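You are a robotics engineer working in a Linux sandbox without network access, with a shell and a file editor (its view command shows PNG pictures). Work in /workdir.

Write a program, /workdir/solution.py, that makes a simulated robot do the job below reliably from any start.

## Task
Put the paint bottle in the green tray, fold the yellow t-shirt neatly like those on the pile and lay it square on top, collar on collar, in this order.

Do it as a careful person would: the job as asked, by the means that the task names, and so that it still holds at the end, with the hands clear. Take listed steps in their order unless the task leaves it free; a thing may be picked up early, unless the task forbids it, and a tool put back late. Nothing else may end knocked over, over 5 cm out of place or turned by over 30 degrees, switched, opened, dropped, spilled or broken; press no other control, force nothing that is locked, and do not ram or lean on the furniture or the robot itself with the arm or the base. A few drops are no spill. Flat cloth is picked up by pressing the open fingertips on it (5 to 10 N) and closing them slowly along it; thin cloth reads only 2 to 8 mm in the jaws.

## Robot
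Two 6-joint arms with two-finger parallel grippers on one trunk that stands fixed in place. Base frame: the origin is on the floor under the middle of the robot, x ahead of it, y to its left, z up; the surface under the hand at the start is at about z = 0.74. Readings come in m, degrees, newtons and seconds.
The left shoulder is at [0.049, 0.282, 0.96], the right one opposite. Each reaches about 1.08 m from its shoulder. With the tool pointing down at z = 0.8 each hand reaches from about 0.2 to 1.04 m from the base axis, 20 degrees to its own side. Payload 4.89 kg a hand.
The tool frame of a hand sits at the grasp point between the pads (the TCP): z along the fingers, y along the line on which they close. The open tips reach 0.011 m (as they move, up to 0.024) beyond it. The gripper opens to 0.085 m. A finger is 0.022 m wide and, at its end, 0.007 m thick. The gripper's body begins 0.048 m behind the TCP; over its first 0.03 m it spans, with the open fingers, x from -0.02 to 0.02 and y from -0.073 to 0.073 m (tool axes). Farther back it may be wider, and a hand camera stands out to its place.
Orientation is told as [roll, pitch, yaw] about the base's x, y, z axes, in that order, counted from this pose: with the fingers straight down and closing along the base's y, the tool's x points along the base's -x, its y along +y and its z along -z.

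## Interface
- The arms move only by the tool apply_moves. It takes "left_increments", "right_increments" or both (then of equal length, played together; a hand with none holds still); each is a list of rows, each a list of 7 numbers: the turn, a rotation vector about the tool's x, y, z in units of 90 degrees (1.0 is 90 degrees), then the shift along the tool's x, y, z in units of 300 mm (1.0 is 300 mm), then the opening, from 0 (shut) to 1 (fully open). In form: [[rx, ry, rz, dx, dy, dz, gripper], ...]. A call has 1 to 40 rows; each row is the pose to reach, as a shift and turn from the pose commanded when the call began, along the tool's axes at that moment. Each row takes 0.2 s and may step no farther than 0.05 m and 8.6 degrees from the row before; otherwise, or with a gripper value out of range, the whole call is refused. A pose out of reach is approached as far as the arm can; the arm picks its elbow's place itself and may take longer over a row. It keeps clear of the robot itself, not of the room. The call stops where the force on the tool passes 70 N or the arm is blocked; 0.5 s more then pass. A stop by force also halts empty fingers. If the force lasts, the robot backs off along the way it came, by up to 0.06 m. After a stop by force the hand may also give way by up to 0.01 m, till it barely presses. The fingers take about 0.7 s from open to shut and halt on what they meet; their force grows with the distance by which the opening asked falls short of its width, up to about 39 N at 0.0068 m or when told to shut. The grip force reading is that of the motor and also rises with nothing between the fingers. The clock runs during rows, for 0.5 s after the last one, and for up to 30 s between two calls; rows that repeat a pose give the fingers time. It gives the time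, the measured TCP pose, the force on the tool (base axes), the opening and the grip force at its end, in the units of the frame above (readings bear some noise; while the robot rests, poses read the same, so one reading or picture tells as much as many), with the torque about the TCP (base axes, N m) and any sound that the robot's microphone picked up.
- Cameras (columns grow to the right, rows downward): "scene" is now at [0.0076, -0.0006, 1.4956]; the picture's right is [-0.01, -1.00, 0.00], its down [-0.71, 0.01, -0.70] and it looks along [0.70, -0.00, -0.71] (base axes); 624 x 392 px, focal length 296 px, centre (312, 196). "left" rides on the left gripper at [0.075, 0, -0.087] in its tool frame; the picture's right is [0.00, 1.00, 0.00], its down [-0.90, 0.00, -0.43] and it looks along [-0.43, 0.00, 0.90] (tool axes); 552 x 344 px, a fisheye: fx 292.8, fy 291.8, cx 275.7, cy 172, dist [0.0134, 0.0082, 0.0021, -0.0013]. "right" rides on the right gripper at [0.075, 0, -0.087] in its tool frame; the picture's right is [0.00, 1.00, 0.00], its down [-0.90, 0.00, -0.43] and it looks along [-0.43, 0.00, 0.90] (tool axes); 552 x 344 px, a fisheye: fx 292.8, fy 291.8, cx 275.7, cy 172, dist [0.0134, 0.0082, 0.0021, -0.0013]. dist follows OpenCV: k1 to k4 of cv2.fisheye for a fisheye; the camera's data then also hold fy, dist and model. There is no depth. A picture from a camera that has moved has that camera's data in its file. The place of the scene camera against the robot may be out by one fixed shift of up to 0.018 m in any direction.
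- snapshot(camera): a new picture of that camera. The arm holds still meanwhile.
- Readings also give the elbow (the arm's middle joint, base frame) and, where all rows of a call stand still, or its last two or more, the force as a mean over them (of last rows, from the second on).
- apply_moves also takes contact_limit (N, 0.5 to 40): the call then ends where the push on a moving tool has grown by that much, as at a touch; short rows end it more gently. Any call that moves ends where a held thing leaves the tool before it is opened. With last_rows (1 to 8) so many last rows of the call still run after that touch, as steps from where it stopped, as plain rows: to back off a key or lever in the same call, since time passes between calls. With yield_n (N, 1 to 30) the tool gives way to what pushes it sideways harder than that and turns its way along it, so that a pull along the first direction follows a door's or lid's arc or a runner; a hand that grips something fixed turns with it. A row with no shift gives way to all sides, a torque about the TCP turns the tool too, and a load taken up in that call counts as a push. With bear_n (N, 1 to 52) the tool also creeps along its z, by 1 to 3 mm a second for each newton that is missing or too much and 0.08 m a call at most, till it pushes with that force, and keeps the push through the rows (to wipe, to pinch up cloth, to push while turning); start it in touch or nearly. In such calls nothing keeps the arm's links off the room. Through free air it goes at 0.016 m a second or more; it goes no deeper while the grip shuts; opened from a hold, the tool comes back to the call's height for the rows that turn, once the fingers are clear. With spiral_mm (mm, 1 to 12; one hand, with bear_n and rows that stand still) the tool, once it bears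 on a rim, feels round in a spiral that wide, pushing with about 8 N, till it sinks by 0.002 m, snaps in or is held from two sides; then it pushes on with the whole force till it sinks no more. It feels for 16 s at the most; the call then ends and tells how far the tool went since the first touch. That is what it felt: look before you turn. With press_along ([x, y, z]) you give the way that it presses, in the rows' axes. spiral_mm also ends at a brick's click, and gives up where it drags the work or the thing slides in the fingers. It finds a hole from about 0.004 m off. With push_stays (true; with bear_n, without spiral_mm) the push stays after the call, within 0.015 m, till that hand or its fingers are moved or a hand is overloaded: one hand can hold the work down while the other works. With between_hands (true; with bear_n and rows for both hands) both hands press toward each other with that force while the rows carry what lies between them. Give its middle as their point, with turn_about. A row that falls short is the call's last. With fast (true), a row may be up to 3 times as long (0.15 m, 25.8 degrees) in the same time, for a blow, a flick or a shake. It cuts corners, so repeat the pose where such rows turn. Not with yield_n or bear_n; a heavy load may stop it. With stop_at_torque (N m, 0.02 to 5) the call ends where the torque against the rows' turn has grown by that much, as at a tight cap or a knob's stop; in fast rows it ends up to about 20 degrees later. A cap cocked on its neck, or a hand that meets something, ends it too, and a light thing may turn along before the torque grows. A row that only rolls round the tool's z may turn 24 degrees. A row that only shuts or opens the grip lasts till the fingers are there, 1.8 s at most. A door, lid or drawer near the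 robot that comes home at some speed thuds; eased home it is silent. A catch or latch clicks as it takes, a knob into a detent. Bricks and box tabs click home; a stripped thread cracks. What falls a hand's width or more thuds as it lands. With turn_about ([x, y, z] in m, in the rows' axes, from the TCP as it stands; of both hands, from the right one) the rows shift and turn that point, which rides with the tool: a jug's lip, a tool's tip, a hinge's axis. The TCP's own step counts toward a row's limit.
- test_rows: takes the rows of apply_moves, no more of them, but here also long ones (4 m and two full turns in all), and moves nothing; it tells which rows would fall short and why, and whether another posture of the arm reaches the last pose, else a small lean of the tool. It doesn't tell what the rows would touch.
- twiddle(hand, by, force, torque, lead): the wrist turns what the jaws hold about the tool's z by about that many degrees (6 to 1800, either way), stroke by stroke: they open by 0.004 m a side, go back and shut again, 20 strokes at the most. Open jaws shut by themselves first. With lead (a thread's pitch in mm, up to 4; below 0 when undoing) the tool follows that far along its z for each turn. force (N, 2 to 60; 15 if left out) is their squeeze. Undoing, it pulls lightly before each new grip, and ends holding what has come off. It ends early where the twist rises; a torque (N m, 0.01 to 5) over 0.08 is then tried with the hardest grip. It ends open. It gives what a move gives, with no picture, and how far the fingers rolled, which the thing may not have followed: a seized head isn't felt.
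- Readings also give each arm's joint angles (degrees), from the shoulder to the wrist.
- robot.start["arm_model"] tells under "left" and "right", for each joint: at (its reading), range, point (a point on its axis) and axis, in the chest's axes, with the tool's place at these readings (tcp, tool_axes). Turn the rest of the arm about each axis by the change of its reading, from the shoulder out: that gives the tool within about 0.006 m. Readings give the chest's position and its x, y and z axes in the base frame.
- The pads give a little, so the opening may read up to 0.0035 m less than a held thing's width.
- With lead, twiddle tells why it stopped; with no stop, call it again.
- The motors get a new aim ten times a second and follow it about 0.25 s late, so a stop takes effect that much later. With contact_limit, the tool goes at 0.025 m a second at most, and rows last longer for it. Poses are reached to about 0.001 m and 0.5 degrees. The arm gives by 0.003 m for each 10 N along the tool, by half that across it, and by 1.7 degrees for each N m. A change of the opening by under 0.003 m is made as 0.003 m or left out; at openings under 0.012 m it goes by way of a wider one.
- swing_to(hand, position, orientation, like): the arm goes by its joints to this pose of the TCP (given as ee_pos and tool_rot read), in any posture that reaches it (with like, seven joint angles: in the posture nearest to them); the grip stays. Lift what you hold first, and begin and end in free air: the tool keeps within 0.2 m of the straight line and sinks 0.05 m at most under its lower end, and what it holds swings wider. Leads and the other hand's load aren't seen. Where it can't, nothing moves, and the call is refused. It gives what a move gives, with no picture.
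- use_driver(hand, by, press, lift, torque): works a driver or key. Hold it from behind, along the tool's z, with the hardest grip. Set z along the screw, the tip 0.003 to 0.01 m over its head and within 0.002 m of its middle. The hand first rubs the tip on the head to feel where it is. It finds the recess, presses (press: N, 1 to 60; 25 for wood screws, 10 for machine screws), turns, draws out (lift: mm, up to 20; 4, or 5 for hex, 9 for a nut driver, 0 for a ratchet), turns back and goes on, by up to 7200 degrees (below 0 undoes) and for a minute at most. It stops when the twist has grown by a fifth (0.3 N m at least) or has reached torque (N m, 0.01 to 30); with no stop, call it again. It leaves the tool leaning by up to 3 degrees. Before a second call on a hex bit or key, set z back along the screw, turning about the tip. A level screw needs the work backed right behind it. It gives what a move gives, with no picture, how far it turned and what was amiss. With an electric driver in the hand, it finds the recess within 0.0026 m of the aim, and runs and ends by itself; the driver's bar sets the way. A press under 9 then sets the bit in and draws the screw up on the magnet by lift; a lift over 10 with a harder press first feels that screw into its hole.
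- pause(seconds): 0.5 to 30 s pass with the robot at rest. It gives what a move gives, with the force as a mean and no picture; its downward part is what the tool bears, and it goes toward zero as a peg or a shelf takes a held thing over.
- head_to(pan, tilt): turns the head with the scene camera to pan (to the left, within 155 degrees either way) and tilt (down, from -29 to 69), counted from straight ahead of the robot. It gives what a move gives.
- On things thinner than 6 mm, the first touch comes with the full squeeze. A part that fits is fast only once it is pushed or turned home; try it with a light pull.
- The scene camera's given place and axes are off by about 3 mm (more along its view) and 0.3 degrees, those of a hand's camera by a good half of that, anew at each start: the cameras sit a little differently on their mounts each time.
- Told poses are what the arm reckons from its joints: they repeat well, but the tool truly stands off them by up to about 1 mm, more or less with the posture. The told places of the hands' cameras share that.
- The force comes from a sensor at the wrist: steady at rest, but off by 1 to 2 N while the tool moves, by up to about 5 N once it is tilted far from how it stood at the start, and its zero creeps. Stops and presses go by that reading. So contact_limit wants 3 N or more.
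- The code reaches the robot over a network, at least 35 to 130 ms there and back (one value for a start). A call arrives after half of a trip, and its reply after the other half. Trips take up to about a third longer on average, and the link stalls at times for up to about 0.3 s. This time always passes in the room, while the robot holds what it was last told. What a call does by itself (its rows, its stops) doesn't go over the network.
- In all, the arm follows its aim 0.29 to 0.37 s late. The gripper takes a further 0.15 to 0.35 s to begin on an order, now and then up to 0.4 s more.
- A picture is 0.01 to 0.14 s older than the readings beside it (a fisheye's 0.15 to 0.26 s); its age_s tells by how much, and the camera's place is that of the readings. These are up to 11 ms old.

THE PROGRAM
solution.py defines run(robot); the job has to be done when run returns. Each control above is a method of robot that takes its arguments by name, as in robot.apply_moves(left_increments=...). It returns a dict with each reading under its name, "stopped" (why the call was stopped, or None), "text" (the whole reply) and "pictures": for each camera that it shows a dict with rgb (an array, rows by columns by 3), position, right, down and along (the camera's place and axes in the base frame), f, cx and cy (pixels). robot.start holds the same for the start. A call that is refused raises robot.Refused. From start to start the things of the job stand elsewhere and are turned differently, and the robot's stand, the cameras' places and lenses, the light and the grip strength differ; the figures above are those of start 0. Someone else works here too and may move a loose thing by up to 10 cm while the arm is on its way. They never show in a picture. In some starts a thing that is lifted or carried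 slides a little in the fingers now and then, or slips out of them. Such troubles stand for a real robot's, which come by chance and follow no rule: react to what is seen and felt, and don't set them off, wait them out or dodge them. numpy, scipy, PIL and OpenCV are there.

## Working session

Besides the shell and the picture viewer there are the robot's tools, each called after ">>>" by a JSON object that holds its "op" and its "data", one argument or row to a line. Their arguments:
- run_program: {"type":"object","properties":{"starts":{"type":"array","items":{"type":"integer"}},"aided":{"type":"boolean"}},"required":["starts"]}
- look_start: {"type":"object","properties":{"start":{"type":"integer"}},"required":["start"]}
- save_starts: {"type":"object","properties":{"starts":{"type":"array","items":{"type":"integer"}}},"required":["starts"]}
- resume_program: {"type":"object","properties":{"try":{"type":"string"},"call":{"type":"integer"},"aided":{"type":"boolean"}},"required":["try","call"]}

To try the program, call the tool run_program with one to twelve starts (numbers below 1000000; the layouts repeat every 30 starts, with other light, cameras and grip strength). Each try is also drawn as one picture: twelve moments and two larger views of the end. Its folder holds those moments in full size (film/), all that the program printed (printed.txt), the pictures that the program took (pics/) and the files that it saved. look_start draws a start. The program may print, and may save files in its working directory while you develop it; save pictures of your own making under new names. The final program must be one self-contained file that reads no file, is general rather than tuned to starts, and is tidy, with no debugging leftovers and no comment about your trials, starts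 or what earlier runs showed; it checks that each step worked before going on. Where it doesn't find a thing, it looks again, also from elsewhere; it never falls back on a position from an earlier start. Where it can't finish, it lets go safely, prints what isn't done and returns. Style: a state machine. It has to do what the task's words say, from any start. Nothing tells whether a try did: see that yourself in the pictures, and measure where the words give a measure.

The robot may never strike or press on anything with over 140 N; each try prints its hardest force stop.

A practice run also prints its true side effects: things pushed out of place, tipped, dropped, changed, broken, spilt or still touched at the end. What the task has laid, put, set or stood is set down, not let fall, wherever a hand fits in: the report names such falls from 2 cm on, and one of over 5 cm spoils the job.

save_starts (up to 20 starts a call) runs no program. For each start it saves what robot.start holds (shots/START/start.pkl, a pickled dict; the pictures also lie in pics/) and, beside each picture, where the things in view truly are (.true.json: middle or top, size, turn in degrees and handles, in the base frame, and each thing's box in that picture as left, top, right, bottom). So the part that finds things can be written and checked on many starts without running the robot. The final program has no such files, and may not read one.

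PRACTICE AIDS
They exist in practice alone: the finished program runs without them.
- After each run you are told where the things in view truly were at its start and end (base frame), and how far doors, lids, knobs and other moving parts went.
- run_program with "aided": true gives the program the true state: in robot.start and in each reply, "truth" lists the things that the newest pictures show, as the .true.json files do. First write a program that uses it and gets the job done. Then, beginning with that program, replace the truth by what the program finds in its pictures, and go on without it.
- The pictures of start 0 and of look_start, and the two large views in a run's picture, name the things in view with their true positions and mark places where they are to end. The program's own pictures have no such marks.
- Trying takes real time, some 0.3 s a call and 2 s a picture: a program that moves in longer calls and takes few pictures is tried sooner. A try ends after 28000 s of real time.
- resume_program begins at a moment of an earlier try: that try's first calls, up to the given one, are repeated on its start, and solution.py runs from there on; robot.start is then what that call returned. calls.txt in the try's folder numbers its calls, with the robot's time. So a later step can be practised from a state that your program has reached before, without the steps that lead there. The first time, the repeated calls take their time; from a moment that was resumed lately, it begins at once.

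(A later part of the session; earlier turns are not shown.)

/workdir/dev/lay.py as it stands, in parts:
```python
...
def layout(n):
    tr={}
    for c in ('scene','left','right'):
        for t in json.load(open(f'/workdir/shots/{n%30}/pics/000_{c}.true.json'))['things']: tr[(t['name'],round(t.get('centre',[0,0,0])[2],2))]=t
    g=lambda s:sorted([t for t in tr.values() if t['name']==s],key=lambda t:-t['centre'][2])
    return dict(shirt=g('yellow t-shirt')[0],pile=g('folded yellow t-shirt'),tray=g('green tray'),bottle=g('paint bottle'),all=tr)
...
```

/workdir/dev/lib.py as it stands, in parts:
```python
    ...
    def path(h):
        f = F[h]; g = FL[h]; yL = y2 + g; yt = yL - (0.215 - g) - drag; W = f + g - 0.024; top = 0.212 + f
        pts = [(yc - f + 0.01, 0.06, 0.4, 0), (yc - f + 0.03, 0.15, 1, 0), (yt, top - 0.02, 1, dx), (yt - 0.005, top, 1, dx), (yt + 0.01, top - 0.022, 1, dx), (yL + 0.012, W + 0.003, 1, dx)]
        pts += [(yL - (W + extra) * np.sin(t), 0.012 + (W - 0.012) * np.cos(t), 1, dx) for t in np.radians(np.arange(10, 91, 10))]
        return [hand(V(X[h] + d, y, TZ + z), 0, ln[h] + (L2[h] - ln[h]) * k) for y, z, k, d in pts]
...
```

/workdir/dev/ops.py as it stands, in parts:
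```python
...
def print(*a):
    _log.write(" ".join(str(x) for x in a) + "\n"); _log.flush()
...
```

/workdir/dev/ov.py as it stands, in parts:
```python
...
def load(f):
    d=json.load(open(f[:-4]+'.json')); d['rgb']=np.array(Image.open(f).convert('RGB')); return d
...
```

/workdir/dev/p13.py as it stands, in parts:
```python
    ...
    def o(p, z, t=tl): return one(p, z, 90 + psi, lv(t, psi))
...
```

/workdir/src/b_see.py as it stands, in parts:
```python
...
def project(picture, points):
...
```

```bash
cd /workdir && cat dev/lib.py dev/p13.py
```

```text
def lean_for(h, tip, yaw, toward, lo=0):
    for l in range(lo, 50, 2):
        R = pose(yaw, l, toward)
        if stretch(h, at(tip, R), R) < 0.808: break
    return l
def blob(pic, z, b, near=None):
    im = cv2.GaussianBlur(ortho(pic, z, *b).astype(np.float32), (0, 0), 1.2)
    m = (im[..., 0] > im[..., 2] + 2) & (im[..., 0] > 0.9 * im[..., 1]) & (im[..., 0] > 95)
    m = cv2.morphologyEx(m.astype(np.uint8), cv2.MORPH_OPEN, np.ones((5, 5)))
    cs = [c for c in cv2.findContours(m, cv2.RETR_EXTERNAL, cv2.CHAIN_APPROX_NONE)[0] if cv2.contourArea(c) > 8000]
    cs = [np.stack([b[1] - c[:, 0, 1] * 0.001, b[3] - c[:, 0, 0] * 0.001], 1) for c in cs]
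    if near is None: near = V((b[0] + b[1]) / 2, (b[2] + b[3]) / 2)
    return min(cs, key=lambda c: np.linalg.norm(c.mean(0) - near[:2]))
def outline(pic, z, b): return blob(pic, z, b)
def packet_pose(o, psi):
    for _ in range(2):
        d = heading(psi)[:2]; l = heading(psi + 90)[:2]; u = o @ d; v = o @ l
        near = u < u.min() + 0.06; vm = (v[near].min() + v[near].max()) / 2
        e = (abs(v - vm) < 0.055) & (u < u.min() + 0.04); k, c = np.polyfit(v[e] - vm, u[e], 1)
        far = u > u.max() - 0.07; vf = (v[far].min() + v[far].max()) / 2
        E = c * d + vm * l; a1 = -np.degrees(np.arctan(k)); a2 = np.degrees(np.arctan2(vf - vm, 0.11)); psi = psi + (a1 + a2) / 2
    print("  pose", E.round(3), round(psi, 1), "edge", round(a1, 1), "axis", round(a2, 1), "len", round(u.max() - u.min(), 3), "w", round(np.ptp(v[near]), 3), round(np.ptp(v[far]), 3))
    return V(E[0], E[1], 0), psi
def view(a, x, y, tag, z=0.747, half=0.14):
    a.go({"left": (a.p["left"] + V(-0.05, 0.05, 0.06), None, None), "right": (a.p["right"] + V(-0.02, -0.02, 0.06), None, None)}, {"left": PARK["left"]}, {"right": (V(x, y, 1.0), rpy(0, 8, 0), 1)}, step=0.048)
    r = a.robot.snapshot(camera="right")
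    if "right" not in r["pictures"]: return None
    o = outline(r["pictures"]["right"], z, (x - 0.2, x + 0.26, y - half, y + half))
    t = shirt_truth(r)
    if t: print("  truth", tag, t["centre"], t.get("own_corners"), "neck", t.get("neck"), "top", t["top_z"], t.get("lies_open"))
    print(tag, "x", o[:, 0].min().round(3), o[:, 0].max().round(3), "y", o[:, 1].min().round(3), o[:, 1].max().round(3))
    return o
def edges(o, x):
    s = o[abs(o[:, 0] - x) < 0.006, 1]; return s.max(), s.min()

def ext(g): return 0.024 - 2.65 * max(0, g - 0.015) ** 2
def pinch(a, spec, w=0.04, force=6, via=(), z=TZ):
    """spec: hand -> (middle at the start, shift of the middle while closing, R)"""
    c = {h: V(E[0], E[1], z + 0.004) for h, (E, s, R) in spec.items()}
    def P(h, up): return at(c[h] + up * UP, spec[h][2]) + (0.024 - ext(w)) * spec[h][2][:, 2]
    a.go(*via, {h: (P(h, 0.05), spec[h][2], w / 0.085) for h in spec}, {h: (P(h, 0.015), None, None) for h in spec}, {h: (P(h, 0), None, None) for h in spec})
    a.play({h: [(a.p[h], a.R[h], a.g[h])] * 3 for h in spec}, bear_n=force); a.show("pressed")
    N = int(w / 0.006) + 1
    f = [min(1, (k + 1) / N) for k in range(N + 2)]
    a.play({h: [(a.p[h] + spec[h][1] * f[k] + 0.0002 * k * a.R[h][:, 1] - (ext(w * (1 - f[k])) - ext(w)) * a.R[h][:, 2], a.R[h], a.g[h] * (1 - f[k])) for k in range(N + 2)] for h in spec}, bear_n=force); a.show("pinched")
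    if a.last["stopped"]:
        a.play({h: [(a.p[h] + 0.0002 * k * a.R[h][:, 1], a.R[h], a.last[h + "_finger_gap"] / 0.085 * max(0, 1 - (k + 1) / 6)) for k in range(8)] for h in spec}, bear_n=force); a.show("pinched again")
def edge_spec(E, n, bite, R, w): return (E + n * (bite - w / 2), n * (w - 0.004) / 2, R)
def strip(a, x0, yc, y2, F, drag=0.04, extra=0.008, dx=-0.02, FL=None):
    FL = FL or F
    L2 = {"left": lv(30, -45), "right": lv(30, 15)}
    E = {"left": V(x0 + 0.018, yc - F["left"], TZ), "right": V(x0 + 0.316, yc - F["right"], TZ)}
    lr = lean_for("right", E["right"], 0, 0, 8); ln = {"left": lv(max(lr - 6, lean_for("left", E["left"], 0, 0, 8)), 0), "right": lv(lr, 0)}
    via = [{"right": hand(E["right"] + 0.1 * UP, 0, ln["right"] + lv(4, 0))}, {"left": hand(E["left"] + V(-0.03, 0.03, 0.1), 0, ln["left"] + lv(5, 0))}]
    pinch(a, {h: (E[h], V(0, 0, 0), leaned(0, ln[h])) for h in HANDS}, via=via)
    X = {h: tip_of(a, h)[0] for h in HANDS}
    def path(h):
        f = F[h]; g = FL[h]; yL = y2 + g; yt = yL - (0.215 - g) - drag; W = f + g - 0.024; top = 0.212 + f
        pts = [(yc - f + 0.01, 0.06, 0.4, 0), (yc - f + 0.03, 0.15, 1, 0), (yt, top - 0.02, 1, dx), (yt - 0.005, top, 1, dx), (yt + 0.01, top - 0.022, 1, dx), (yL + 0.012, W + 0.003, 1, dx)]
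        pts += [(yL - (W + extra) * np.sin(t), 0.012 + (W - 0.012) * np.cos(t), 1, dx) for t in np.radians(np.arange(10, 91, 10))]
        return [hand(V(X[h] + d, y, TZ + z), 0, ln[h] + (L2[h] - ln[h]) * k) for y, z, k, d in pts]
    a.go(*[dict(zip(HANDS, q)) for q in zip(path("left"), path("right"))], step=0.025); a.show("laid")
    let_go(a, {h: V(0, -1, 0) for h in HANDS}, w=0.045)
def cross(a, xh, ym, v, w, u, y3, lift=0.01, fwd=0.04, tilt=22, flat=0.01):
    Y = {"left": -90, "right": 90}; ln = {h: lv(22 if v > 0.045 else 31, -90 * SIDE[h]) for h in HANDS}; xm = xh + u
    pinch(a, {h: (V(xm, ym + SIDE[h] * v, 0), V(0, 0, 0), leaned(Y[h], ln[h])) for h in HANDS}, w=w, via=[{h: hand(V(xm - 0.03, ym + SIDE[h] * 0.1, 0.86), Y[h], ln[h]) for h in HANDS}])
    dy = {h: tip_of(a, h)[1] - ym for h in HANDS}; L = u - w / 2
    def two(x, z, t, y): return {h: hand(V(x, y + dy[h], TZ + z), Y[h], ln[h] + lv(t, 0)) for h in HANDS}
    a.go(two(xm, 0.05, 10, ym), two(xm, L + lift, 18, ym), two(xm + fwd, L + lift, 18, y3), step=0.02); a.show("hang"); snap(a, "scene")
    xe = xm + fwd - L - 0.015 - flat
    a.go(two(xm + fwd - flat, L + min(lift, 0.003), 22, y3), two(xe + 0.025, 0.035, tilt, y3), two(xe, 0.018, tilt, y3), step=0.02); a.show("laid")
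    let_go(a, {h: V(-1, 0, 0.35) if tilt < 30 else V(-1.5, 0, 1.2) for h in HANDS}, w=0.04)
    return xe
def slide(a, c, psi0, path, force=7):
    def P(c, psi, up):
        for ln in range(10, 50, 2):
            R = pose(psi, ln, psi)
            if all(stretch("right", at(V(q[0], q[1], TZ), pose(y, ln, y)), pose(y, ln, y)) < 0.795 for q, y in path): break
        return at(V(c[0], c[1], TZ + up), R) + 0.013 * R[:, 2], R, 1
    a.go({"right": P(c, psi0, 0.06)}, {"right": P(c, psi0, 0.02)}, {"right": P(c, psi0, 0.006)})
    a.play({"right": [(a.p["right"], a.R["right"], 1)] * 3}, bear_n=force); a.show("pressed")
    off = a.p["right"] - P(c, psi0, 0)[0]
    a.go(*[{"right": (P(q, y, 0)[0] + off, P(q, y, 0)[1], 1)} for q, y in path], step=0.015, turn=4, bear_n=force); a.show("slid")
def one(p, z, yaw, l=(0, 0)): return {"right": hand(V(p[0], p[1], TZ + z), yaw, np.array(l, float))}
def hang_carry(a, C, psi, L, deep):
    d = heading(psi); T = tip_of(a, "right")
    a.go(one(T, 0.05, 90, lv(10, 0)), one(T, L + 0.06, 90, lv(25, 0)), step=0.02)
    a.go(one(C + 0.105 * d, L + 0.07, 90 + psi, lv(30, psi)), step=0.025); snap(a, "scene")
    a.go(one(C + 0.10 * d, L + 0.04, 90 + psi, lv(30, psi)), one(C + (0.11 - L) * d, 0.075, 90 + psi, lv(45, psi)), one(C + (0.086 - L) * d, 0.056, 90 + psi, lv(50, psi)), step=0.02); snap(a, "scene")
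    let_go(a, {"right": -1.5 * d + 1.2 * UP}, w=0.04)
def cross2(a, xh, ym, v=0.058, w=0.04, u=0.17, H=0.15, pre=0.0, fwd=0.07, back=0.195, roll=0, yawc=0, sq=0.0, step=0.04, tilt=22):
    Y = {"left": -90, "right": 90}; l0 = 22 if v > 0.052 else 28; xm = xh + u
    ln = {h: lv(l0, -90 * SIDE[h]) for h in HANDS}
    pinch(a, {h: (V(xm, ym + SIDE[h] * v, 0), V(0, 0, 0), leaned(Y[h], ln[h])) for h in HANDS}, w=w, via=[{h: hand(V(xm - 0.03, ym + SIDE[h] * 0.1, 0.86), Y[h], ln[h]) for h in HANDS}])
    dy = {h: tip_of(a, h)[1] - ym for h in HANDS}
    def two(x, z, t, k): return {h: hand(V(x, ym + dy[h] - SIDE[h] * sq * k, TZ + z), Y[h] + SIDE[h] * yawc * k, lv(l0 + roll * k, -90 * SIDE[h]) + lv(t, 0)) for h in HANDS}
    if pre: a.go(two(xm + pre, 0.006, 14, 0), step=0.015); snap(a, "scene")
    xm += pre; xe = xm + fwd - back
    legs = [two(xm, 0.05, 14, 0.6), two(xm + fwd * 0.3, H, 18, 1)]
    if fwd: legs.append(two(xm + fwd, H, 18, 1))
    legs += [two(xe + max(0.06, H + 0.01), H - 0.005, 22, 1), two(xe + 0.025, 0.04, tilt, 0.7), two(xe, 0.018, tilt, 0)]
    a.go(*legs, step=step); a.show("laid")
    let_go(a, {h: V(-1, 0, 0.35) for h in HANDS}, w=0.04)
    return xe
def slide2(a, c, psi0, path, force=6, deeper=0.0012):
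    for ln in range(10, 50, 2):
        if all(stretch("right", at(V(q[0], q[1], TZ), pose(y, ln, y)), pose(y, ln, y)) < 0.795 for q, y in path): break
    def P(c, psi, up):
        R = pose(psi, ln, psi)
        return at(V(c[0], c[1], TZ + up), R) + 0.013 * R[:, 2], R, 1
    a.go({"right": P(c, psi0, 0.06)}, {"right": P(c, psi0, 0.02)}); a.show("above")
    a.go({"right": P(c, psi0, 0.006)})
    a.play({"right": [(a.p["right"], a.R["right"], 1)] * 3}, bear_n=force); a.show("pressed")
    off = a.p["right"] - P(c, psi0, 0)[0] - 0.003 * UP
    for q, y in path:
        a.go({"right": (P(q, y, 0)[0] + off, P(q, y, 0)[1], 1)}, step=0.015, turn=4); a.show("slid")
def widths(o):
    x = o[:, 0].min(); print("  widths", [round(float(np.ptp(o[abs(o[:, 0] - x - d) < 0.003, 1])), 3) for d in (0.02, 0.05, 0.08, 0.11, 0.13, 0.145)])
Z = dict(H=0.10, fwd=0.02, back=0.17, step=0.025); D = dict(v=0.048, w=0.06, u=0.172, H=0.145)
VAR = [D, D, dict(D, **Z), dict(D, **dict(Z, H=0.09)), dict(Z, roll=-10), dict(Z, roll=-10, w=0.05), dict(roll=-14), dict(D, v=0.054, roll=-11), dict(D, **dict(Z, H=0.11, v=0.054, roll=-8)),
       dict(D, v=0.044, w=0.07, H=0.14), dict(Z, H=0.08), dict(Z, v=0.054, w=0.05, H=0.12)]
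def run(robot):
    a = Arms(robot); var = int(os.getcwd().split("start")[-1]) // 30 % 12
    t0 = time.time(); print("variant", var, VAR[var])
    tr = shirt_truth(robot.start); x0 = tr["own_corners"][0][0]; yc = tr["centre"][1]
    C = V(0.808, -0.48, 0.78); psi = -2; d = heading(psi); l = heading(psi + 90)
    bottle(a)
    y2 = yc + 0.0
    strip(a, x0, yc, y2, dict(left=0.071, right=0.074), extra=0.005, FL=dict(left=0.084, right=0.078))
    o = view(a, x0 + 0.14, y2, "strip"); print("real", time.time() - t0)
    if o is None: o = np.array([[x, y2 + s * 0.078] for x in np.arange(x0 - 0.02, x0 + 0.336, 0.001) for s in (-1, 1)])
    xh = o[:, 0].min(); ym = np.mean(edges(o, xh + 0.17)); y3 = ym
    xe = cross2(a, xh, ym, **VAR[var])
    o = view(a, xe + 0.1, y3, "packet", z=0.752); print("real", time.time() - t0)
    if o is not None: widths(o)
    E, p0 = packet_pose(o, 0) if o is not None else (V(xe - 0.02, y3, 0), 0)
    G = C + 0.235 * d; c = E + 0.087 * heading(p0)
    slide2(a, c, p0, [((c + V(G[0], c[1] - 0.12, 0)) / 2, p0), (V(G[0], c[1] - 0.12, 0), psi), (G, psi)])
    a.go({"right": (a.p["right"] + V(-0.01, 0, 0.08), None, None)}, {"right": (V(G[0] - 0.05, G[1], 0.96), rpy(0, -12, 0), 1)})
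    r = a.robot.snapshot(camera="right"); t = shirt_truth(r); print("  truth behind", t["centre"], t["own_corners"], t["neck"], t["top_z"])
    E, p0 = packet_pose(blob(r["pictures"]["right"], 0.752, (G[0] - 0.125, G[0] + 0.15, G[1] - 0.15, G[1] + 0.15)), psi) if r["pictures"] else (G - 0.087 * d, psi)
    H, tl, bite, w = 0.108, 30, 0.03, 0.048
    R = pose(90 + p0, 8, p0)
    pinch(a, {"right": edge_spec(E, heading(p0), bite, R, w)}, w=w)
    T = tip_of(a, "right")
    def o(p, z, t=tl): return one(p, z, 90 + psi, lv(t, psi))
    a.go(o(T, 0.025, 15), o(T - 0.01 * d, H * 0.8), o(C + 0.12 * d, H), o(C + 0.085 * d, H), o(C + 0.0 * d, H), step=0.015)
    b = bite - 0.098
    a.go(o(C + (b + 0.02) * d, min(H, 0.072), max(tl, 25)), o(C + b * d, 0.058, 45), step=0.015)
    let_go(a, {"right": -1.3 * d + 0.6 * UP}, w=0.04)
    a.go({"right": (C + V(-0.02, 0, 0.24), rpy(0, 8, 0), 1), "left": PARK["left"]}); truth(a, "right", "end")
    a.go({"right": (C + V(-0.1, 0, 0.2), rpy(0, -20, 0), 1)}, {"right": (C + V(-0.17, 0, 0.03), rpy(0, -75, 0), 1)}); snap(a, "right")
    print("real", time.time() - t0)
```

```bash
cd /workdir && cat dev/fake.py dev/lay.py dev/ov.py dev/top.py dev/multi.py dev/ends.py
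```

```text
import sys,pickle,json,os,runpy,copy
sys.path.insert(0,'/workdir/dev')
from base import *
class Fake:
    class Refused(Exception): pass
    def __init__(s,n,verbose=True):
        s.start=pickle.load(open(f'/workdir/shots/{n%30}/start.pkl','rb')); s.n=0; s.verbose=verbose
        tr={}
        for c in ('scene','left','right'):
            for t in json.load(open(f'/workdir/shots/{n%30}/pics/000_{c}.true.json'))['things']: tr[(t['name'],str(t.get('size')),round(t.get('centre',[0,0,0])[2],2))]=t
        s.start['truth']=list(tr.values()); s.cur=dict(s.start)
        s.p={h:np.array(s.start[h+'_ee_pos']) for h in HANDS}; s.R={h:rpy(*s.start[h+'_tool_rot']) for h in HANDS}; s.t=0
    def snapshot(s,camera): return dict(s.cur,pictures={}) if s.n else s.cur
    def apply_moves(s,**kw):
        s.n+=1; rows={h:kw[h+'_increments'] for h in HANDS if h+'_increments' in kw}; p0=dict(s.p); R0=dict(s.R); worst=(9,0); st={h:(0,0) for h in rows}
        for k in range(len(next(iter(rows.values())))):
            for h,r in rows.items():
                p=p0[h]+R0[h]@np.array(r[k][3:6])*0.3; R=R0[h]@Rot.from_rotvec(np.array(r[k][:3])*np.pi/2).as_matrix()
                assert np.linalg.norm(p-s.p[h])<=0.05 and np.degrees(Rot.from_matrix(s.R[h].T@R).magnitude())<=8.6,(s.n,k,h)
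                s.p[h],s.R[h]=p,R; st[h]=max(st[h],(round(stretch(h,p,R),3),k))
            worst=min(worst,(round(clearance(s.p['left'],s.R['left'],s.p['right'],s.R['right']),3),k)); s.t+=0.2
        s.t+=0.5
        if worst[0]<0.04 or max(v[0] for v in st.values())>0.813:
            import traceback
            sys.stdout.write(f'  call {s.n} line {[f.lineno for f in traceback.extract_stack() if "solution" in f.filename]} clear {float(worst[0]),worst[1]} stretch { {h:(float(v[0]),v[1]) for h,v in st.items()} }\n')
        s.cur=dict(s.cur,t=round(s.t,1),stopped=None)
        for h in HANDS: s.cur[h+'_ee_pos']=s.p[h].round(4).tolist(); s.cur[h+'_tool_rot']=to_rpy(s.R[h]).round(2).tolist()
        return s.cur
if __name__=='__main__':
    for n in map(int,sys.argv[1:]):
        d=f'/tmp/fake_start{n}'; os.makedirs(d,exist_ok=True); os.chdir(d); print('start',n)
        f=Fake(n); runpy.run_path('/workdir/solution.py')['run'](f); print('  t',f.t)
import sys,json
sys.path.insert(0,'/workdir/dev')
from base import *
def layout(n):
    tr={}
    for c in ('scene','left','right'):
        for t in json.load(open(f'/workdir/shots/{n%30}/pics/000_{c}.true.json'))['things']: tr[(t['name'],round(t.get('centre',[0,0,0])[2],2))]=t
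    g=lambda s:sorted([t for t in tr.values() if t['name']==s],key=lambda t:-t['centre'][2])
    return dict(shirt=g('yellow t-shirt')[0],pile=g('folded yellow t-shirt'),tray=g('green tray'),bottle=g('paint bottle'),all=tr)
if __name__=='__main__':
  for n in range(30):
    L=layout(n); s=L['shirt']; x0=s['own_corners'][0][0]; yc=s['centre'][1]
    if not L['pile']: print(n,x0,yc,'no pile'); continue
    P=L['pile'][0]; C=V(*P['centre']); psi=P['yaw']+90 if 'yaw' in P else None
    if psi is None: print(P); break
    psi=(psi+180)%360-180
    d=heading(psi); l=heading(psi+90)
    f=lambda a,b,h='left':np.hypot(*(C+a*d+b*l-BASE[h])[:2])
    print(n,'x0 %.3f yc %.3f'%(x0,yc),'pile %.3f %.3f psi %4.0f'%(C[0],C[1],psi),'| L: nearleft %.3f midleft %.3f farleft %.3f'%(f(-.089,.08),f(0,.08),f(.089,.08)),'| R: far %.3f'%f(.089,0,'right'),'| edge gap %.3f'%(C[0]-x0+.034),'tray',L['tray'][0]['centre'][:2] if L['tray'] else None)
import sys,json,glob
sys.path.insert(0,'/workdir/dev')
from base import *
from PIL import Image
def load(f):
    d=json.load(open(f[:-4]+'.json')); d['rgb']=np.array(Image.open(f).convert('RGB')); return d
def grid(im,x1,y1,res,step=0.05):
    im=im.copy(); H,W=im.shape[:2]
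    for x in np.arange(0.4,1.3,step):
        r=int(round((x1-x)/res))
        if 0<=r<H:
            im[r,::4]=(0,0,0); cv2.putText(im,f'{x:.2f}',(0,r-2),0,0.35,(255,255,255),1)
    for y in np.arange(-0.8,0.6,step):
        c=int(round((y1-y)/res))
        if 0<=c<W:
            im[::4,c]=(0,0,0); cv2.putText(im,f'{y:.2f}',(c+1,10),0,0.3,(255,255,255),1)
    return im
def view(fs,z=0.744,b=(0.55,1.05,-0.35,0.2),res=0.001,cols=3,out='/workdir/pics/o.png'):
    ims=[]
    for f in fs:
        im=grid(ortho(load(f),z,*b,res),b[1],b[3],res); cv2.putText(im,'/'.join(f.split('/')[-3::2]),(40,im.shape[0]-5),0,0.45,(255,255,255),1); ims.append(im)
    while len(ims)%cols and len(ims)>cols: ims.append(ims[0]*0)
    Image.fromarray(np.vstack([np.hstack(ims[i:i+cols]) for i in range(0,len(ims),cols)])).save(out)
import sys,glob,os,json,re
sys.path.insert(0,'/workdir/dev')
from ov import *
def tile(f,c,z,half=0.14,res=0.0007,rect=None):
    im=ortho(load(f),z,c[0]-half,c[0]+half,c[1]-half,c[1]+half,res).copy()
    g=im.astype(float); im=np.clip(255*(g/255)**1.5,0,255).astype(np.uint8)
    psi=rect if rect is not None else 0
    d=heading(psi)[:2]; l=heading(psi+90)[:2]
    for k,col in ((0,(255,0,255)),(0.025,(0,255,255))):
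        P=np.array([a*(0.089+k)*d+b*(0.0815+k)*l for a,b in ((1,1),(1,-1),(-1,-1),(-1,1))])
        cv2.polylines(im,[np.stack([(half-P[:,1])/res,(half-P[:,0])/res],1).astype(np.int32)],True,col,1)
    cv2.putText(im,'/'.join(f.split('/')[-3::2]),(5,im.shape[0]-5),0,0.45,(255,255,255),1)
    return im
def sheet(ims,cols,out='/workdir/pics/o.png'):
    while len(ims)%cols: ims.append(ims[0]*0)
    Image.fromarray(np.vstack([np.hstack(ims[i:i+cols]) for i in range(0,len(ims),cols)])).save(out)
import sys,glob,os
from PIL import Image, ImageDraw
runs=sorted(glob.glob('/workdir/runs/*'),key=lambda p:(int(os.path.basename(p).split('_')[0]),int(p.split('start')[-1].split('_')[0])))
n=os.path.basename(runs[-1]).split('_')[0] if sys.argv[1]=='-' else '%03d'%int(sys.argv[1])
runs=[r for r in runs if os.path.basename(r).startswith(n+'_')]
sel=sys.argv[2] if len(sys.argv)>2 else ':'
W=int(sys.argv[3]) if len(sys.argv)>3 else 400
H=W*344//440
rows=[]
for run in runs:
    fs=[f for f in sorted(glob.glob(run+'/pics/*.png')) if not os.path.basename(f).startswith('000')]
    rows.append(eval(f'fs[{sel}]') if ':' in sel else [fs[int(i)] for i in sel.split(',') if -len(fs)<=int(i)<len(fs)])
im=Image.new('RGB',(W*max(map(len,rows)),H*len(rows)))
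for j,fs in enumerate(rows):
  for i,f in enumerate(fs):
    p=Image.open(f)
    if 'scene' in f: p=p.crop((192,50,462,261))
    else: p=p.rotate(180).crop((56,0,496,344))
    p=p.resize((W,H),Image.BICUBIC)
    ImageDraw.Draw(p).text((3,3),f.split('/')[-3]+' '+os.path.basename(f),fill=(255,255,255))
    im.paste(p,(i*W,j*H))
im.save('/workdir/pics/a.png'); print(im.size)
import sys; sys.path.insert(0,'/workdir/dev')
from top import *
n=sys.argv[1]
runs=sorted(glob.glob(f'/workdir/runs/{n}_*'),key=lambda p:int(p.split('start')[-1]))
ims=[[],[]]
for r in runs:
    fs=sorted(glob.glob(r+'/pics/*right.png'))
    m=re.search(r'truth packet \[([-\d.]+), ([-\d.]+)',open(r+'/log.txt').read())
    ims[0].append(tile(fs[2],(float(m[1]),float(m[2])),0.755,half=.125,res=.0008,rect=0))
    ims[1].append(tile(fs[4],(0.808,-0.48),0.795,half=.125,res=.0008,rect=-2))
out=[]
for i in range(0,len(runs),6):
    for k in (0,1): row=ims[k][i:i+6]; out+=row+[row[0]*0]*(6-len(row))
sheet(out,6)
```

```bash
cd /workdir && python3 dev/ends.py 019 && python3 dev/lay.py && ls runs/019_start1444 runs/019_start1444/pics && cat runs/019_start1534/log.txt | cut -c1-260 | head -60
```

```text
0 x0 0.616 yc -0.075 pile 0.785 -0.473 psi   22 | L: nearleft 1.049 midleft 1.074 farleft 1.105 | R: far 0.808 | edge gap 0.203 tray [0.759, 0.193]
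1 x0 0.616 yc -0.075 pile 0.722 -0.497 psi   -4 | L: nearleft 1.013 midleft 1.071 farleft 1.133 | R: far 0.755 | edge gap 0.140 tray [0.71, 0.182]
2 x0 0.666 yc -0.075 pile 0.779 -0.481 psi    2 | L: nearleft 1.036 midleft 1.090 farleft 1.148 | R: far 0.810 | edge gap 0.147 tray [0.799, 0.205]
3 x0 0.667 yc -0.025 pile 0.824 -0.451 psi   -3 | L: nearleft 1.039 midleft 1.103 farleft 1.170 | R: far 0.854 | edge gap 0.191 tray [0.759, 0.196]
4 x0 0.666 yc -0.075 pile 0.808 -0.480 psi   -2 | L: nearleft 1.051 midleft 1.112 farleft 1.176 | R: far 0.839 | edge gap 0.176 tray [0.765, 0.2]
5 0.716 -0.075 no pile
6 x0 0.667 yc -0.025 pile 0.815 -0.416 psi  -10 | L: nearleft 1.007 midleft 1.079 farleft 1.154 | R: far 0.843 | edge gap 0.182 tray [0.751, 0.177]
7 x0 0.617 yc 0.025 pile 0.725 -0.348 psi    6 | L: nearleft 0.900 midleft 0.951 farleft 1.008 | R: far 0.758 | edge gap 0.142 tray [0.684, 0.273]
8 x0 0.667 yc 0.025 pile 0.833 -0.370 psi   20 | L: nearleft 0.997 midleft 1.033 farleft 1.075 | R: far 0.860 | edge gap 0.200 tray [0.753, 0.281]
9 x0 0.667 yc 0.025 pile 0.814 -0.375 psi  -10 | L: nearleft 0.977 midleft 1.050 farleft 1.126 | R: far 0.842 | edge gap 0.181 tray [0.726, 0.25]
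10 x0 0.666 yc -0.125 pile 0.857 -0.515 psi  -23 | L: nearleft 1.114 midleft 1.195 farleft 1.277 | R: far 0.888 | edge gap 0.225 tray [0.739, 0.147]
11 x0 0.617 yc 0.025 pile 0.737 -0.387 psi   -2 | L: nearleft 0.934 midleft 0.995 farleft 1.060 | R: far 0.767 | edge gap 0.154 tray [0.706, 0.276]
12 x0 0.616 yc -0.075 pile 0.767 -0.446 psi  -32 | L: nearleft 1.009 midleft 1.095 farleft 1.181 | R: far 0.786 | edge gap 0.185 tray [0.707, 0.142]
13 x0 0.667 yc -0.025 pile 0.890 -0.357 psi   19 | L: nearleft 1.025 midleft 1.067 farleft 1.114 | R: far 0.919 | edge gap 0.257 tray [0.746, 0.192]
14 x0 0.666 yc -0.075 pile 0.851 -0.471 psi   22 | L: nearleft 1.088 midleft 1.116 farleft 1.151 | R: far 0.874 | edge gap 0.219 tray [0.737, 0.165]
15 x0 0.616 yc -0.125 pile 0.750 -0.482 psi  -30 | L: nearleft 1.024 midleft 1.107 farleft 1.192 | R: far 0.774 | edge gap 0.168 tray [0.672, 0.115]
16 x0 0.667 yc 0.025 pile 0.865 -0.351 psi    8 | L: nearleft 0.997 midleft 1.053 farleft 1.113 | R: far 0.897 | edge gap 0.232 tray [0.878, 0.316]
17 x0 0.617 yc -0.025 pile 0.736 -0.447 psi  -11 | L: nearleft 0.980 midleft 1.049 farleft 1.120 | R: far 0.765 | edge gap 0.153 tray [0.744, 0.256]
18 x0 0.716 yc -0.075 pile 0.844 -0.450 psi  -19 | L: nearleft 1.055 midleft 1.135 farleft 1.216 | R: far 0.870 | edge gap 0.162 tray [0.861, 0.215]
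19 x0 0.617 yc 0.075 pile 0.758 -0.310 psi   -6 | L: nearleft 0.890 midleft 0.960 farleft 1.033 | R: far 0.793 | edge gap 0.175 tray [0.688, 0.299]
20 x0 0.666 yc -0.075 pile 0.824 -0.490 psi  -22 | L: nearleft 1.072 midleft 1.153 farleft 1.234 | R: far 0.853 | edge gap 0.192 tray [0.798, 0.201]
21 x0 0.666 yc -0.125 pile 0.824 -0.549 psi   27 | L: nearleft 1.140 midleft 1.156 farleft 1.177 | R: far 0.848 | edge gap 0.192 tray [0.779, 0.145]
22 x0 0.616 yc -0.025 pile 0.767 -0.438 psi   17 | L: nearleft 1.005 midleft 1.038 farleft 1.078 | R: far 0.792 | edge gap 0.185 tray [0.718, 0.262]
23 x0 0.666 yc -0.075 pile 0.862 -0.437 psi  -15 | L: nearleft 1.056 midleft 1.133 farleft 1.212 | R: far 0.889 | edge gap 0.230 tray [0.749, 0.186]
24 0.616 -0.125 no pile
25 x0 0.616 yc 0.025 pile 0.788 -0.341 psi   -4 | L: nearleft 0.933 midleft 1.001 farleft 1.072 | R: far 0.820 | edge gap 0.206 tray [0.705, 0.28]
26 x0 0.617 yc -0.025 pile 0.761 -0.448 psi   -6 | L: nearleft 0.996 midleft 1.061 farleft 1.128 | R: far 0.790 | edge gap 0.178 tray [0.683, 0.19]
27 x0 0.666 yc -0.125 pile 0.894 -0.488 psi   -4 | L: nearleft 1.113 midleft 1.179 farleft 1.248 | R: far 0.926 | edge gap 0.262 tray [0.744, 0.088]
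28 x0 0.616 yc -0.075 pile 0.819 -0.440 psi   24 | L: nearleft 1.046 midleft 1.071 farleft 1.103 | R: far 0.840 | edge gap 0.237 tray [0.734, 0.217]
29 x0 0.666 yc -0.125 pile 0.803 -0.526 psi  -36 | L: nearleft 1.097 midleft 1.184 farleft 1.271 | R: far 0.830 | edge gap 0.171 tray [0.76, 0.129]
runs/019_start1444:
calls.txt
film
film.png
log.txt
pics
printed.txt
solution.py

runs/019_start1444/pics:
000_left.json
000_left.png
000_right.json
000_right.png
000_scene.json
000_scene.png
014_right.json
014_right.png
025_right.json
025_right.png
035_right.json
035_right.png
046_right.json
046_right.png
048_right.json
048_right.png
variant 3 {'v': 0.048, 'w': 0.06, 'u': 0.172, 'H': 0.09, 'fwd': 0.02, 'back': 0.17, 'step': 0.025}
bottle t 10.1 None | l [0.5496, 0.4503, 1.0001] [0.0, 0.1, -0.1] F[0.0, -0.1, -0.1] gap 0.0512 f0.1 | r [0.7338, 0.172, 0.901] [0.1, -25.1, 41.0] F[-1.6, -0.9, -2.1] gap 0.0684 f0.0
pressed t 18.1 None | l [0.6818, -0.1457, 0.765] [-0.1, -8.1, -0.1] F[-2.0, 1.0, 6.3] gap 0.0403 f0.7 | r [0.9793, -0.1483, 0.7659] [0.2, -12.1, -0.1] F[-2.5, 0.3, 6.9] gap 0.0403 f0.7
pinched t 23.5 None | l [0.6821, -0.1444, 0.7667] [-0.3, -8.1, -0.1] F[-0.5, -1.0, 4.7] gap 0.0031 f36.7 | r [0.9788, -0.1467, 0.7677] [0.0, -12.3, -0.2] F[-0.9, -1.4, 6.7] gap 0.0036 f36.6
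laid t 31.2 None | l [0.6562, -0.1181, 0.7764] [-21.8, -20.6, 4.1] F[0.9, 0.5, 0.6] gap 0.0031 f37.1 | r [0.9519, -0.1337, 0.7755] [8.6, -28.7, -2.1] F[-1.1, -1.3, -0.4] gap 0.0036 f36.9
  truth strip [0.828, -0.093, 0.747] [[0.644, -0.067, 0.742], [0.654, -0.142, 0.741], [0.919, -0.039, 0.751], [0.906, -0.148, 0.741]] neck [0.988, -0.088, 0.742] top 0.763 0.53
strip x 0.641 0.995 y -0.178 -0.014
real 225.15374302864075
pressed t 43.2 None | l [0.8127, -0.0324, 0.7642] [0.3, -27.9, -90.1] F[-0.1, -0.1, 6.1] gap 0.0601 f1.2 | r [0.813, -0.1466, 0.7655] [-0.1, -28.1, 90.2] F[0.8, -1.2, 5.2] gap 0.0608 f1.4
pinched t 52.9 None | l [0.8145, -0.0309, 0.7685] [0.3, -27.7, -89.8] F[-0.1, -0.3, 6.9] gap 0.006 f37.0 | r [0.8118, -0.1492, 0.7704] [-0.1, -28.2, 90.5] F[0.6, -0.8, 6.6] gap 0.0081 f10.7
laid t 56.4 None | l [0.654, -0.03, 0.7831] [23.3, -27.4, -95.7] F[1.0, 0.2, 0.6] gap 0.0057 f36.8 | r [0.653, -0.1483, 0.7825] [-23.6, -27.1, 95.4] F[-0.9, -1.5, -0.8] gap 0.0073 f8.2
  truth packet [0.706, -0.09, 0.755] [[0.703, -0.055, 0.741], [0.703, -0.131, 0.741], [0.745, -0.042, 0.757], [0.739, -0.135, 0.763]] neck [0.803, -0.09, 0.742] top 0.776 0.28
packet x 0.604 0.813 y -0.174 0.012
real 739.7419974803925
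  widths [0.122, 0.152, 0.156, 0.166, 0.168, 0.157]
  pose [ 0.616 -0.076] -0.5 edge 4.6 axis -4.7 len 0.21 w 0.175 0.157
above t 67.1 None | l [0.6222, 0.3614, 0.9783] [0.0, 0.2, -0.3] F[0.1, -0.5, 0.2] gap 0.0437 f0.0 | r [0.6966, -0.0769, 0.7723] [0.0, -27.6, -0.8] F[-0.5, -0.1, 0.4] gap 0.0853 f0.3
pressed t 69.2 None | l [0.622, 0.3613, 0.9784] [0.0, 0.2, -0.3] F[0.0, 0.2, 0.1] gap 0.0437 f0.0 | r [0.6971, -0.0763, 0.7639] [0.3, -27.8, -1.0] F[0.2, 0.0, 7.8] gap 0.0855 f1.9
slid t 72.5 None | l [0.6219, 0.3614, 0.9785] [0.0, 0.2, -0.3] F[0.0, 0.3, 0.2] gap 0.0437 f0.0 | r [0.8655, -0.1354, 0.7611] [-0.3, -27.7, -0.2] F[-3.9, 1.3, 8.5] gap 0.0876 f3.1
slid t 76.2 None | l [0.6219, 0.3614, 0.9785] [0.0, 0.2, -0.3] F[0.0, 0.3, -0.1] gap 0.0437 f0.1 | r [1.0353, -0.1951, 0.7615] [-0.4, -27.9, -1.7] F[-2.8, 1.2, 6.4] gap 0.0871 f2.9
slid t 80.9 None | l [0.622, 0.3614, 0.9785] [0.0, 0.2, -0.3] F[0.1, -0.1, 0.1] gap 0.0437 f0.0 | r [1.0368, -0.4864, 0.7639] [0.1, -28.1, -1.8] F[-0.5, 4.0, 8.9] gap 0.0855 f2.8
  truth behind [1.044, -0.497, 0.754] [[1.043, -0.464, 0.741], [1.043, -0.538, 0.741], [1.084, -0.45, 0.759], [1.077, -0.54, 0.763]] [1.139, -0.494, 0.742] 0.777
  pose [ 0.969 -0.498] 0.4 edge 1.7 axis -1.1 len 0.175 w 0.157 0.167
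pressed t 87.1 None | l [0.6219, 0.3614, 0.9785] [0.0, 0.2, -0.3] F[0.2, -0.3, 0.3] gap 0.0437 f0.0 | r [0.9722, -0.4978, 0.7648] [-7.7, 0.1, 90.6] F[-3.0, 0.9, 7.2] gap 0.0489 f2.1
pinched t 89.9 None | l [0.6219, 0.3614, 0.9785] [0.0, 0.2, -0.3] F[0.5, -0.4, 0.2] gap 0.0437 f0.1 | r [0.9922, -0.498, 0.7675] [-8.4, 0.1, 90.6] F[-2.7, 1.1, 5.5] gap 0.0068 f9.9
  truth end [0.792, -0.477, 0.793] [[0.869, -0.441, 0.79], [0.869, -0.526, 0.789], [0.828, -0.432, 0.794], [0.817, -0.525, 0.796]] neck [0.883, -0.477, 0.783] top 0.815 0.28
real 1080.3152973651886
```

View /workdir/pics/o.png

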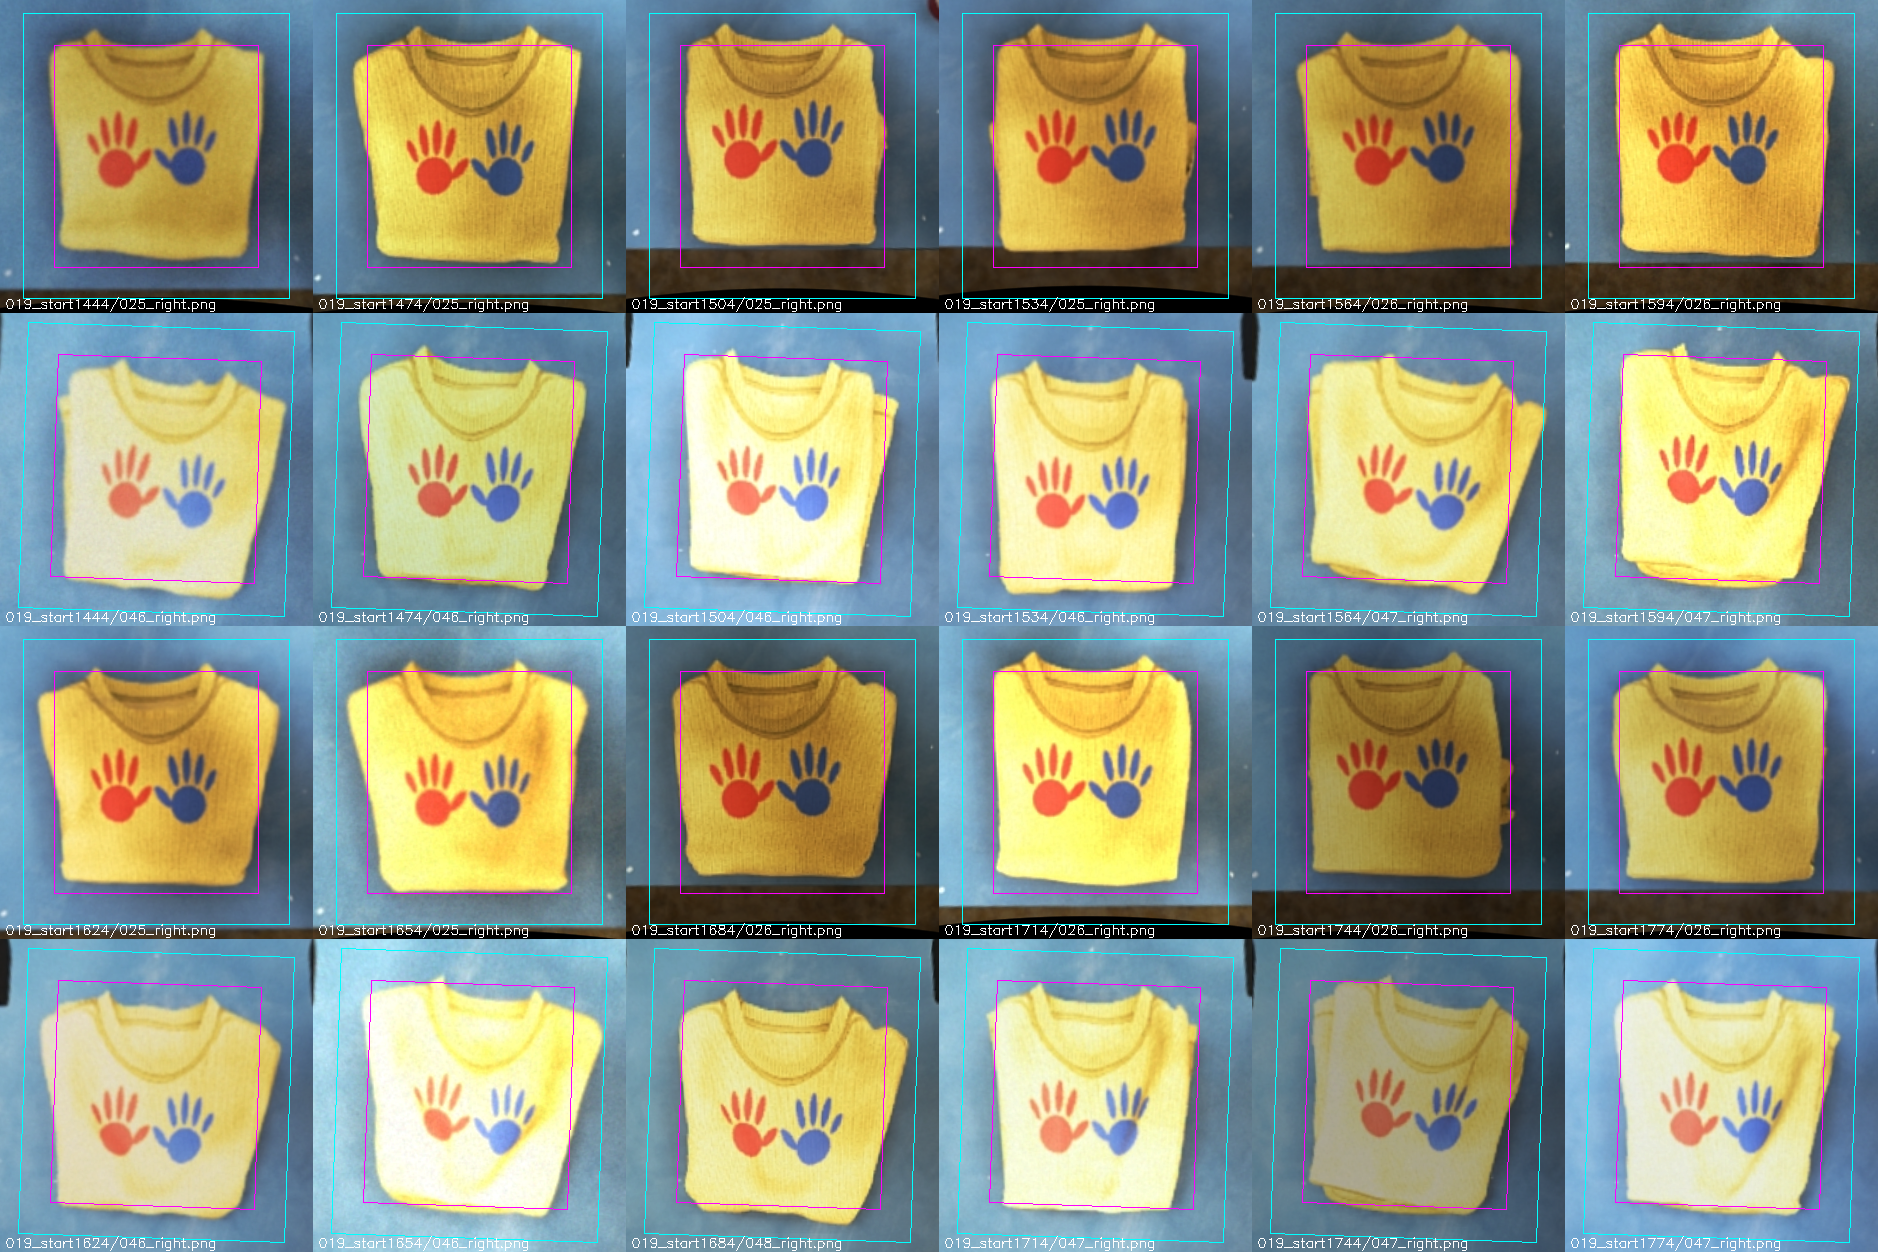

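View /workdir/start0/pics/000_scene.png

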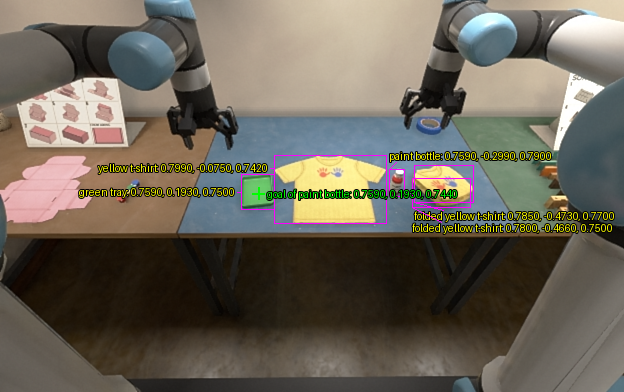

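```bash
cd /workdir && cat > dev/tb.py <<'EOF'
import sys
sys.path.insert(0,'/workdir/dev')
from tsee import *
from PIL import Image
ims=[]
for n in range(30):
    L=layout(n)
    if not L['bottle']: continue
    c=L['bottle'][0]['centre']
    p=load(f'/workdir/shots/{n}/pics/000_right.png')
    x,y=project(p,np.array(c)); x=int(x); y=int(y)
    im=np.pad(p['rgb'],((40,40),(40,40),(0,0)))[y+10:y+70,x+10:x+70]
    if im.shape[:2]!=(60,60): continue
    im=cv2.resize(im,None,fx=4,fy=4,interpolation=cv2.INTER_CUBIC); cv2.putText(im,str(n),(2,14),0,.5,(0,0,0),1); ims.append(im)
while len(ims)%8: ims.append(ims[0]*0)
Image.fromarray(np.vstack([np.hstack(ims[i:i+8]) for i in range(0,len(ims),8)])).save('/workdir/pics/o.png')
print(layout(0)['bottle'],layout(0)['tray'],layout(0)['pile'])
EOF
python3 dev/tb.py
```

```text
[{'name': 'paint bottle', 'centre': [0.759, -0.299, 0.79], 'size': [0.038, 0.038, 0.1], 'yaw': -88.0, 'tilt': 0, 'foot_top_z': [0.74, 0.84], 'box': [260, 141, 287, 189]}] [{'name': 'green tray', 'centre': [0.759, 0.193, 0.75], 'size': [0.11, 0.15, 0.02], 'yaw': -81.0, 'tilt': 0, 'foot_top_z': [0.74, 0.76], 'box': [493, 114, 548, 196]}] [{'name': 'folded yellow t-shirt', 'centre': [0.785, -0.473, 0.77], 'size': [0.163, 0.178, 0.02], 'yaw': -68.0, 'tilt': 0, 'foot_top_z': [0.76, 0.78], 'box': [110, 113, 223, 224]}, {'name': 'folded yellow t-shirt', 'centre': [0.78, -0.466, 0.75], 'size': [0.163, 0.178, 0.02], 'yaw': -71.0, 'tilt': 0, 'foot_top_z': [0.738, 0.762], 'box': [115, 106, 226, 190]}]
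```

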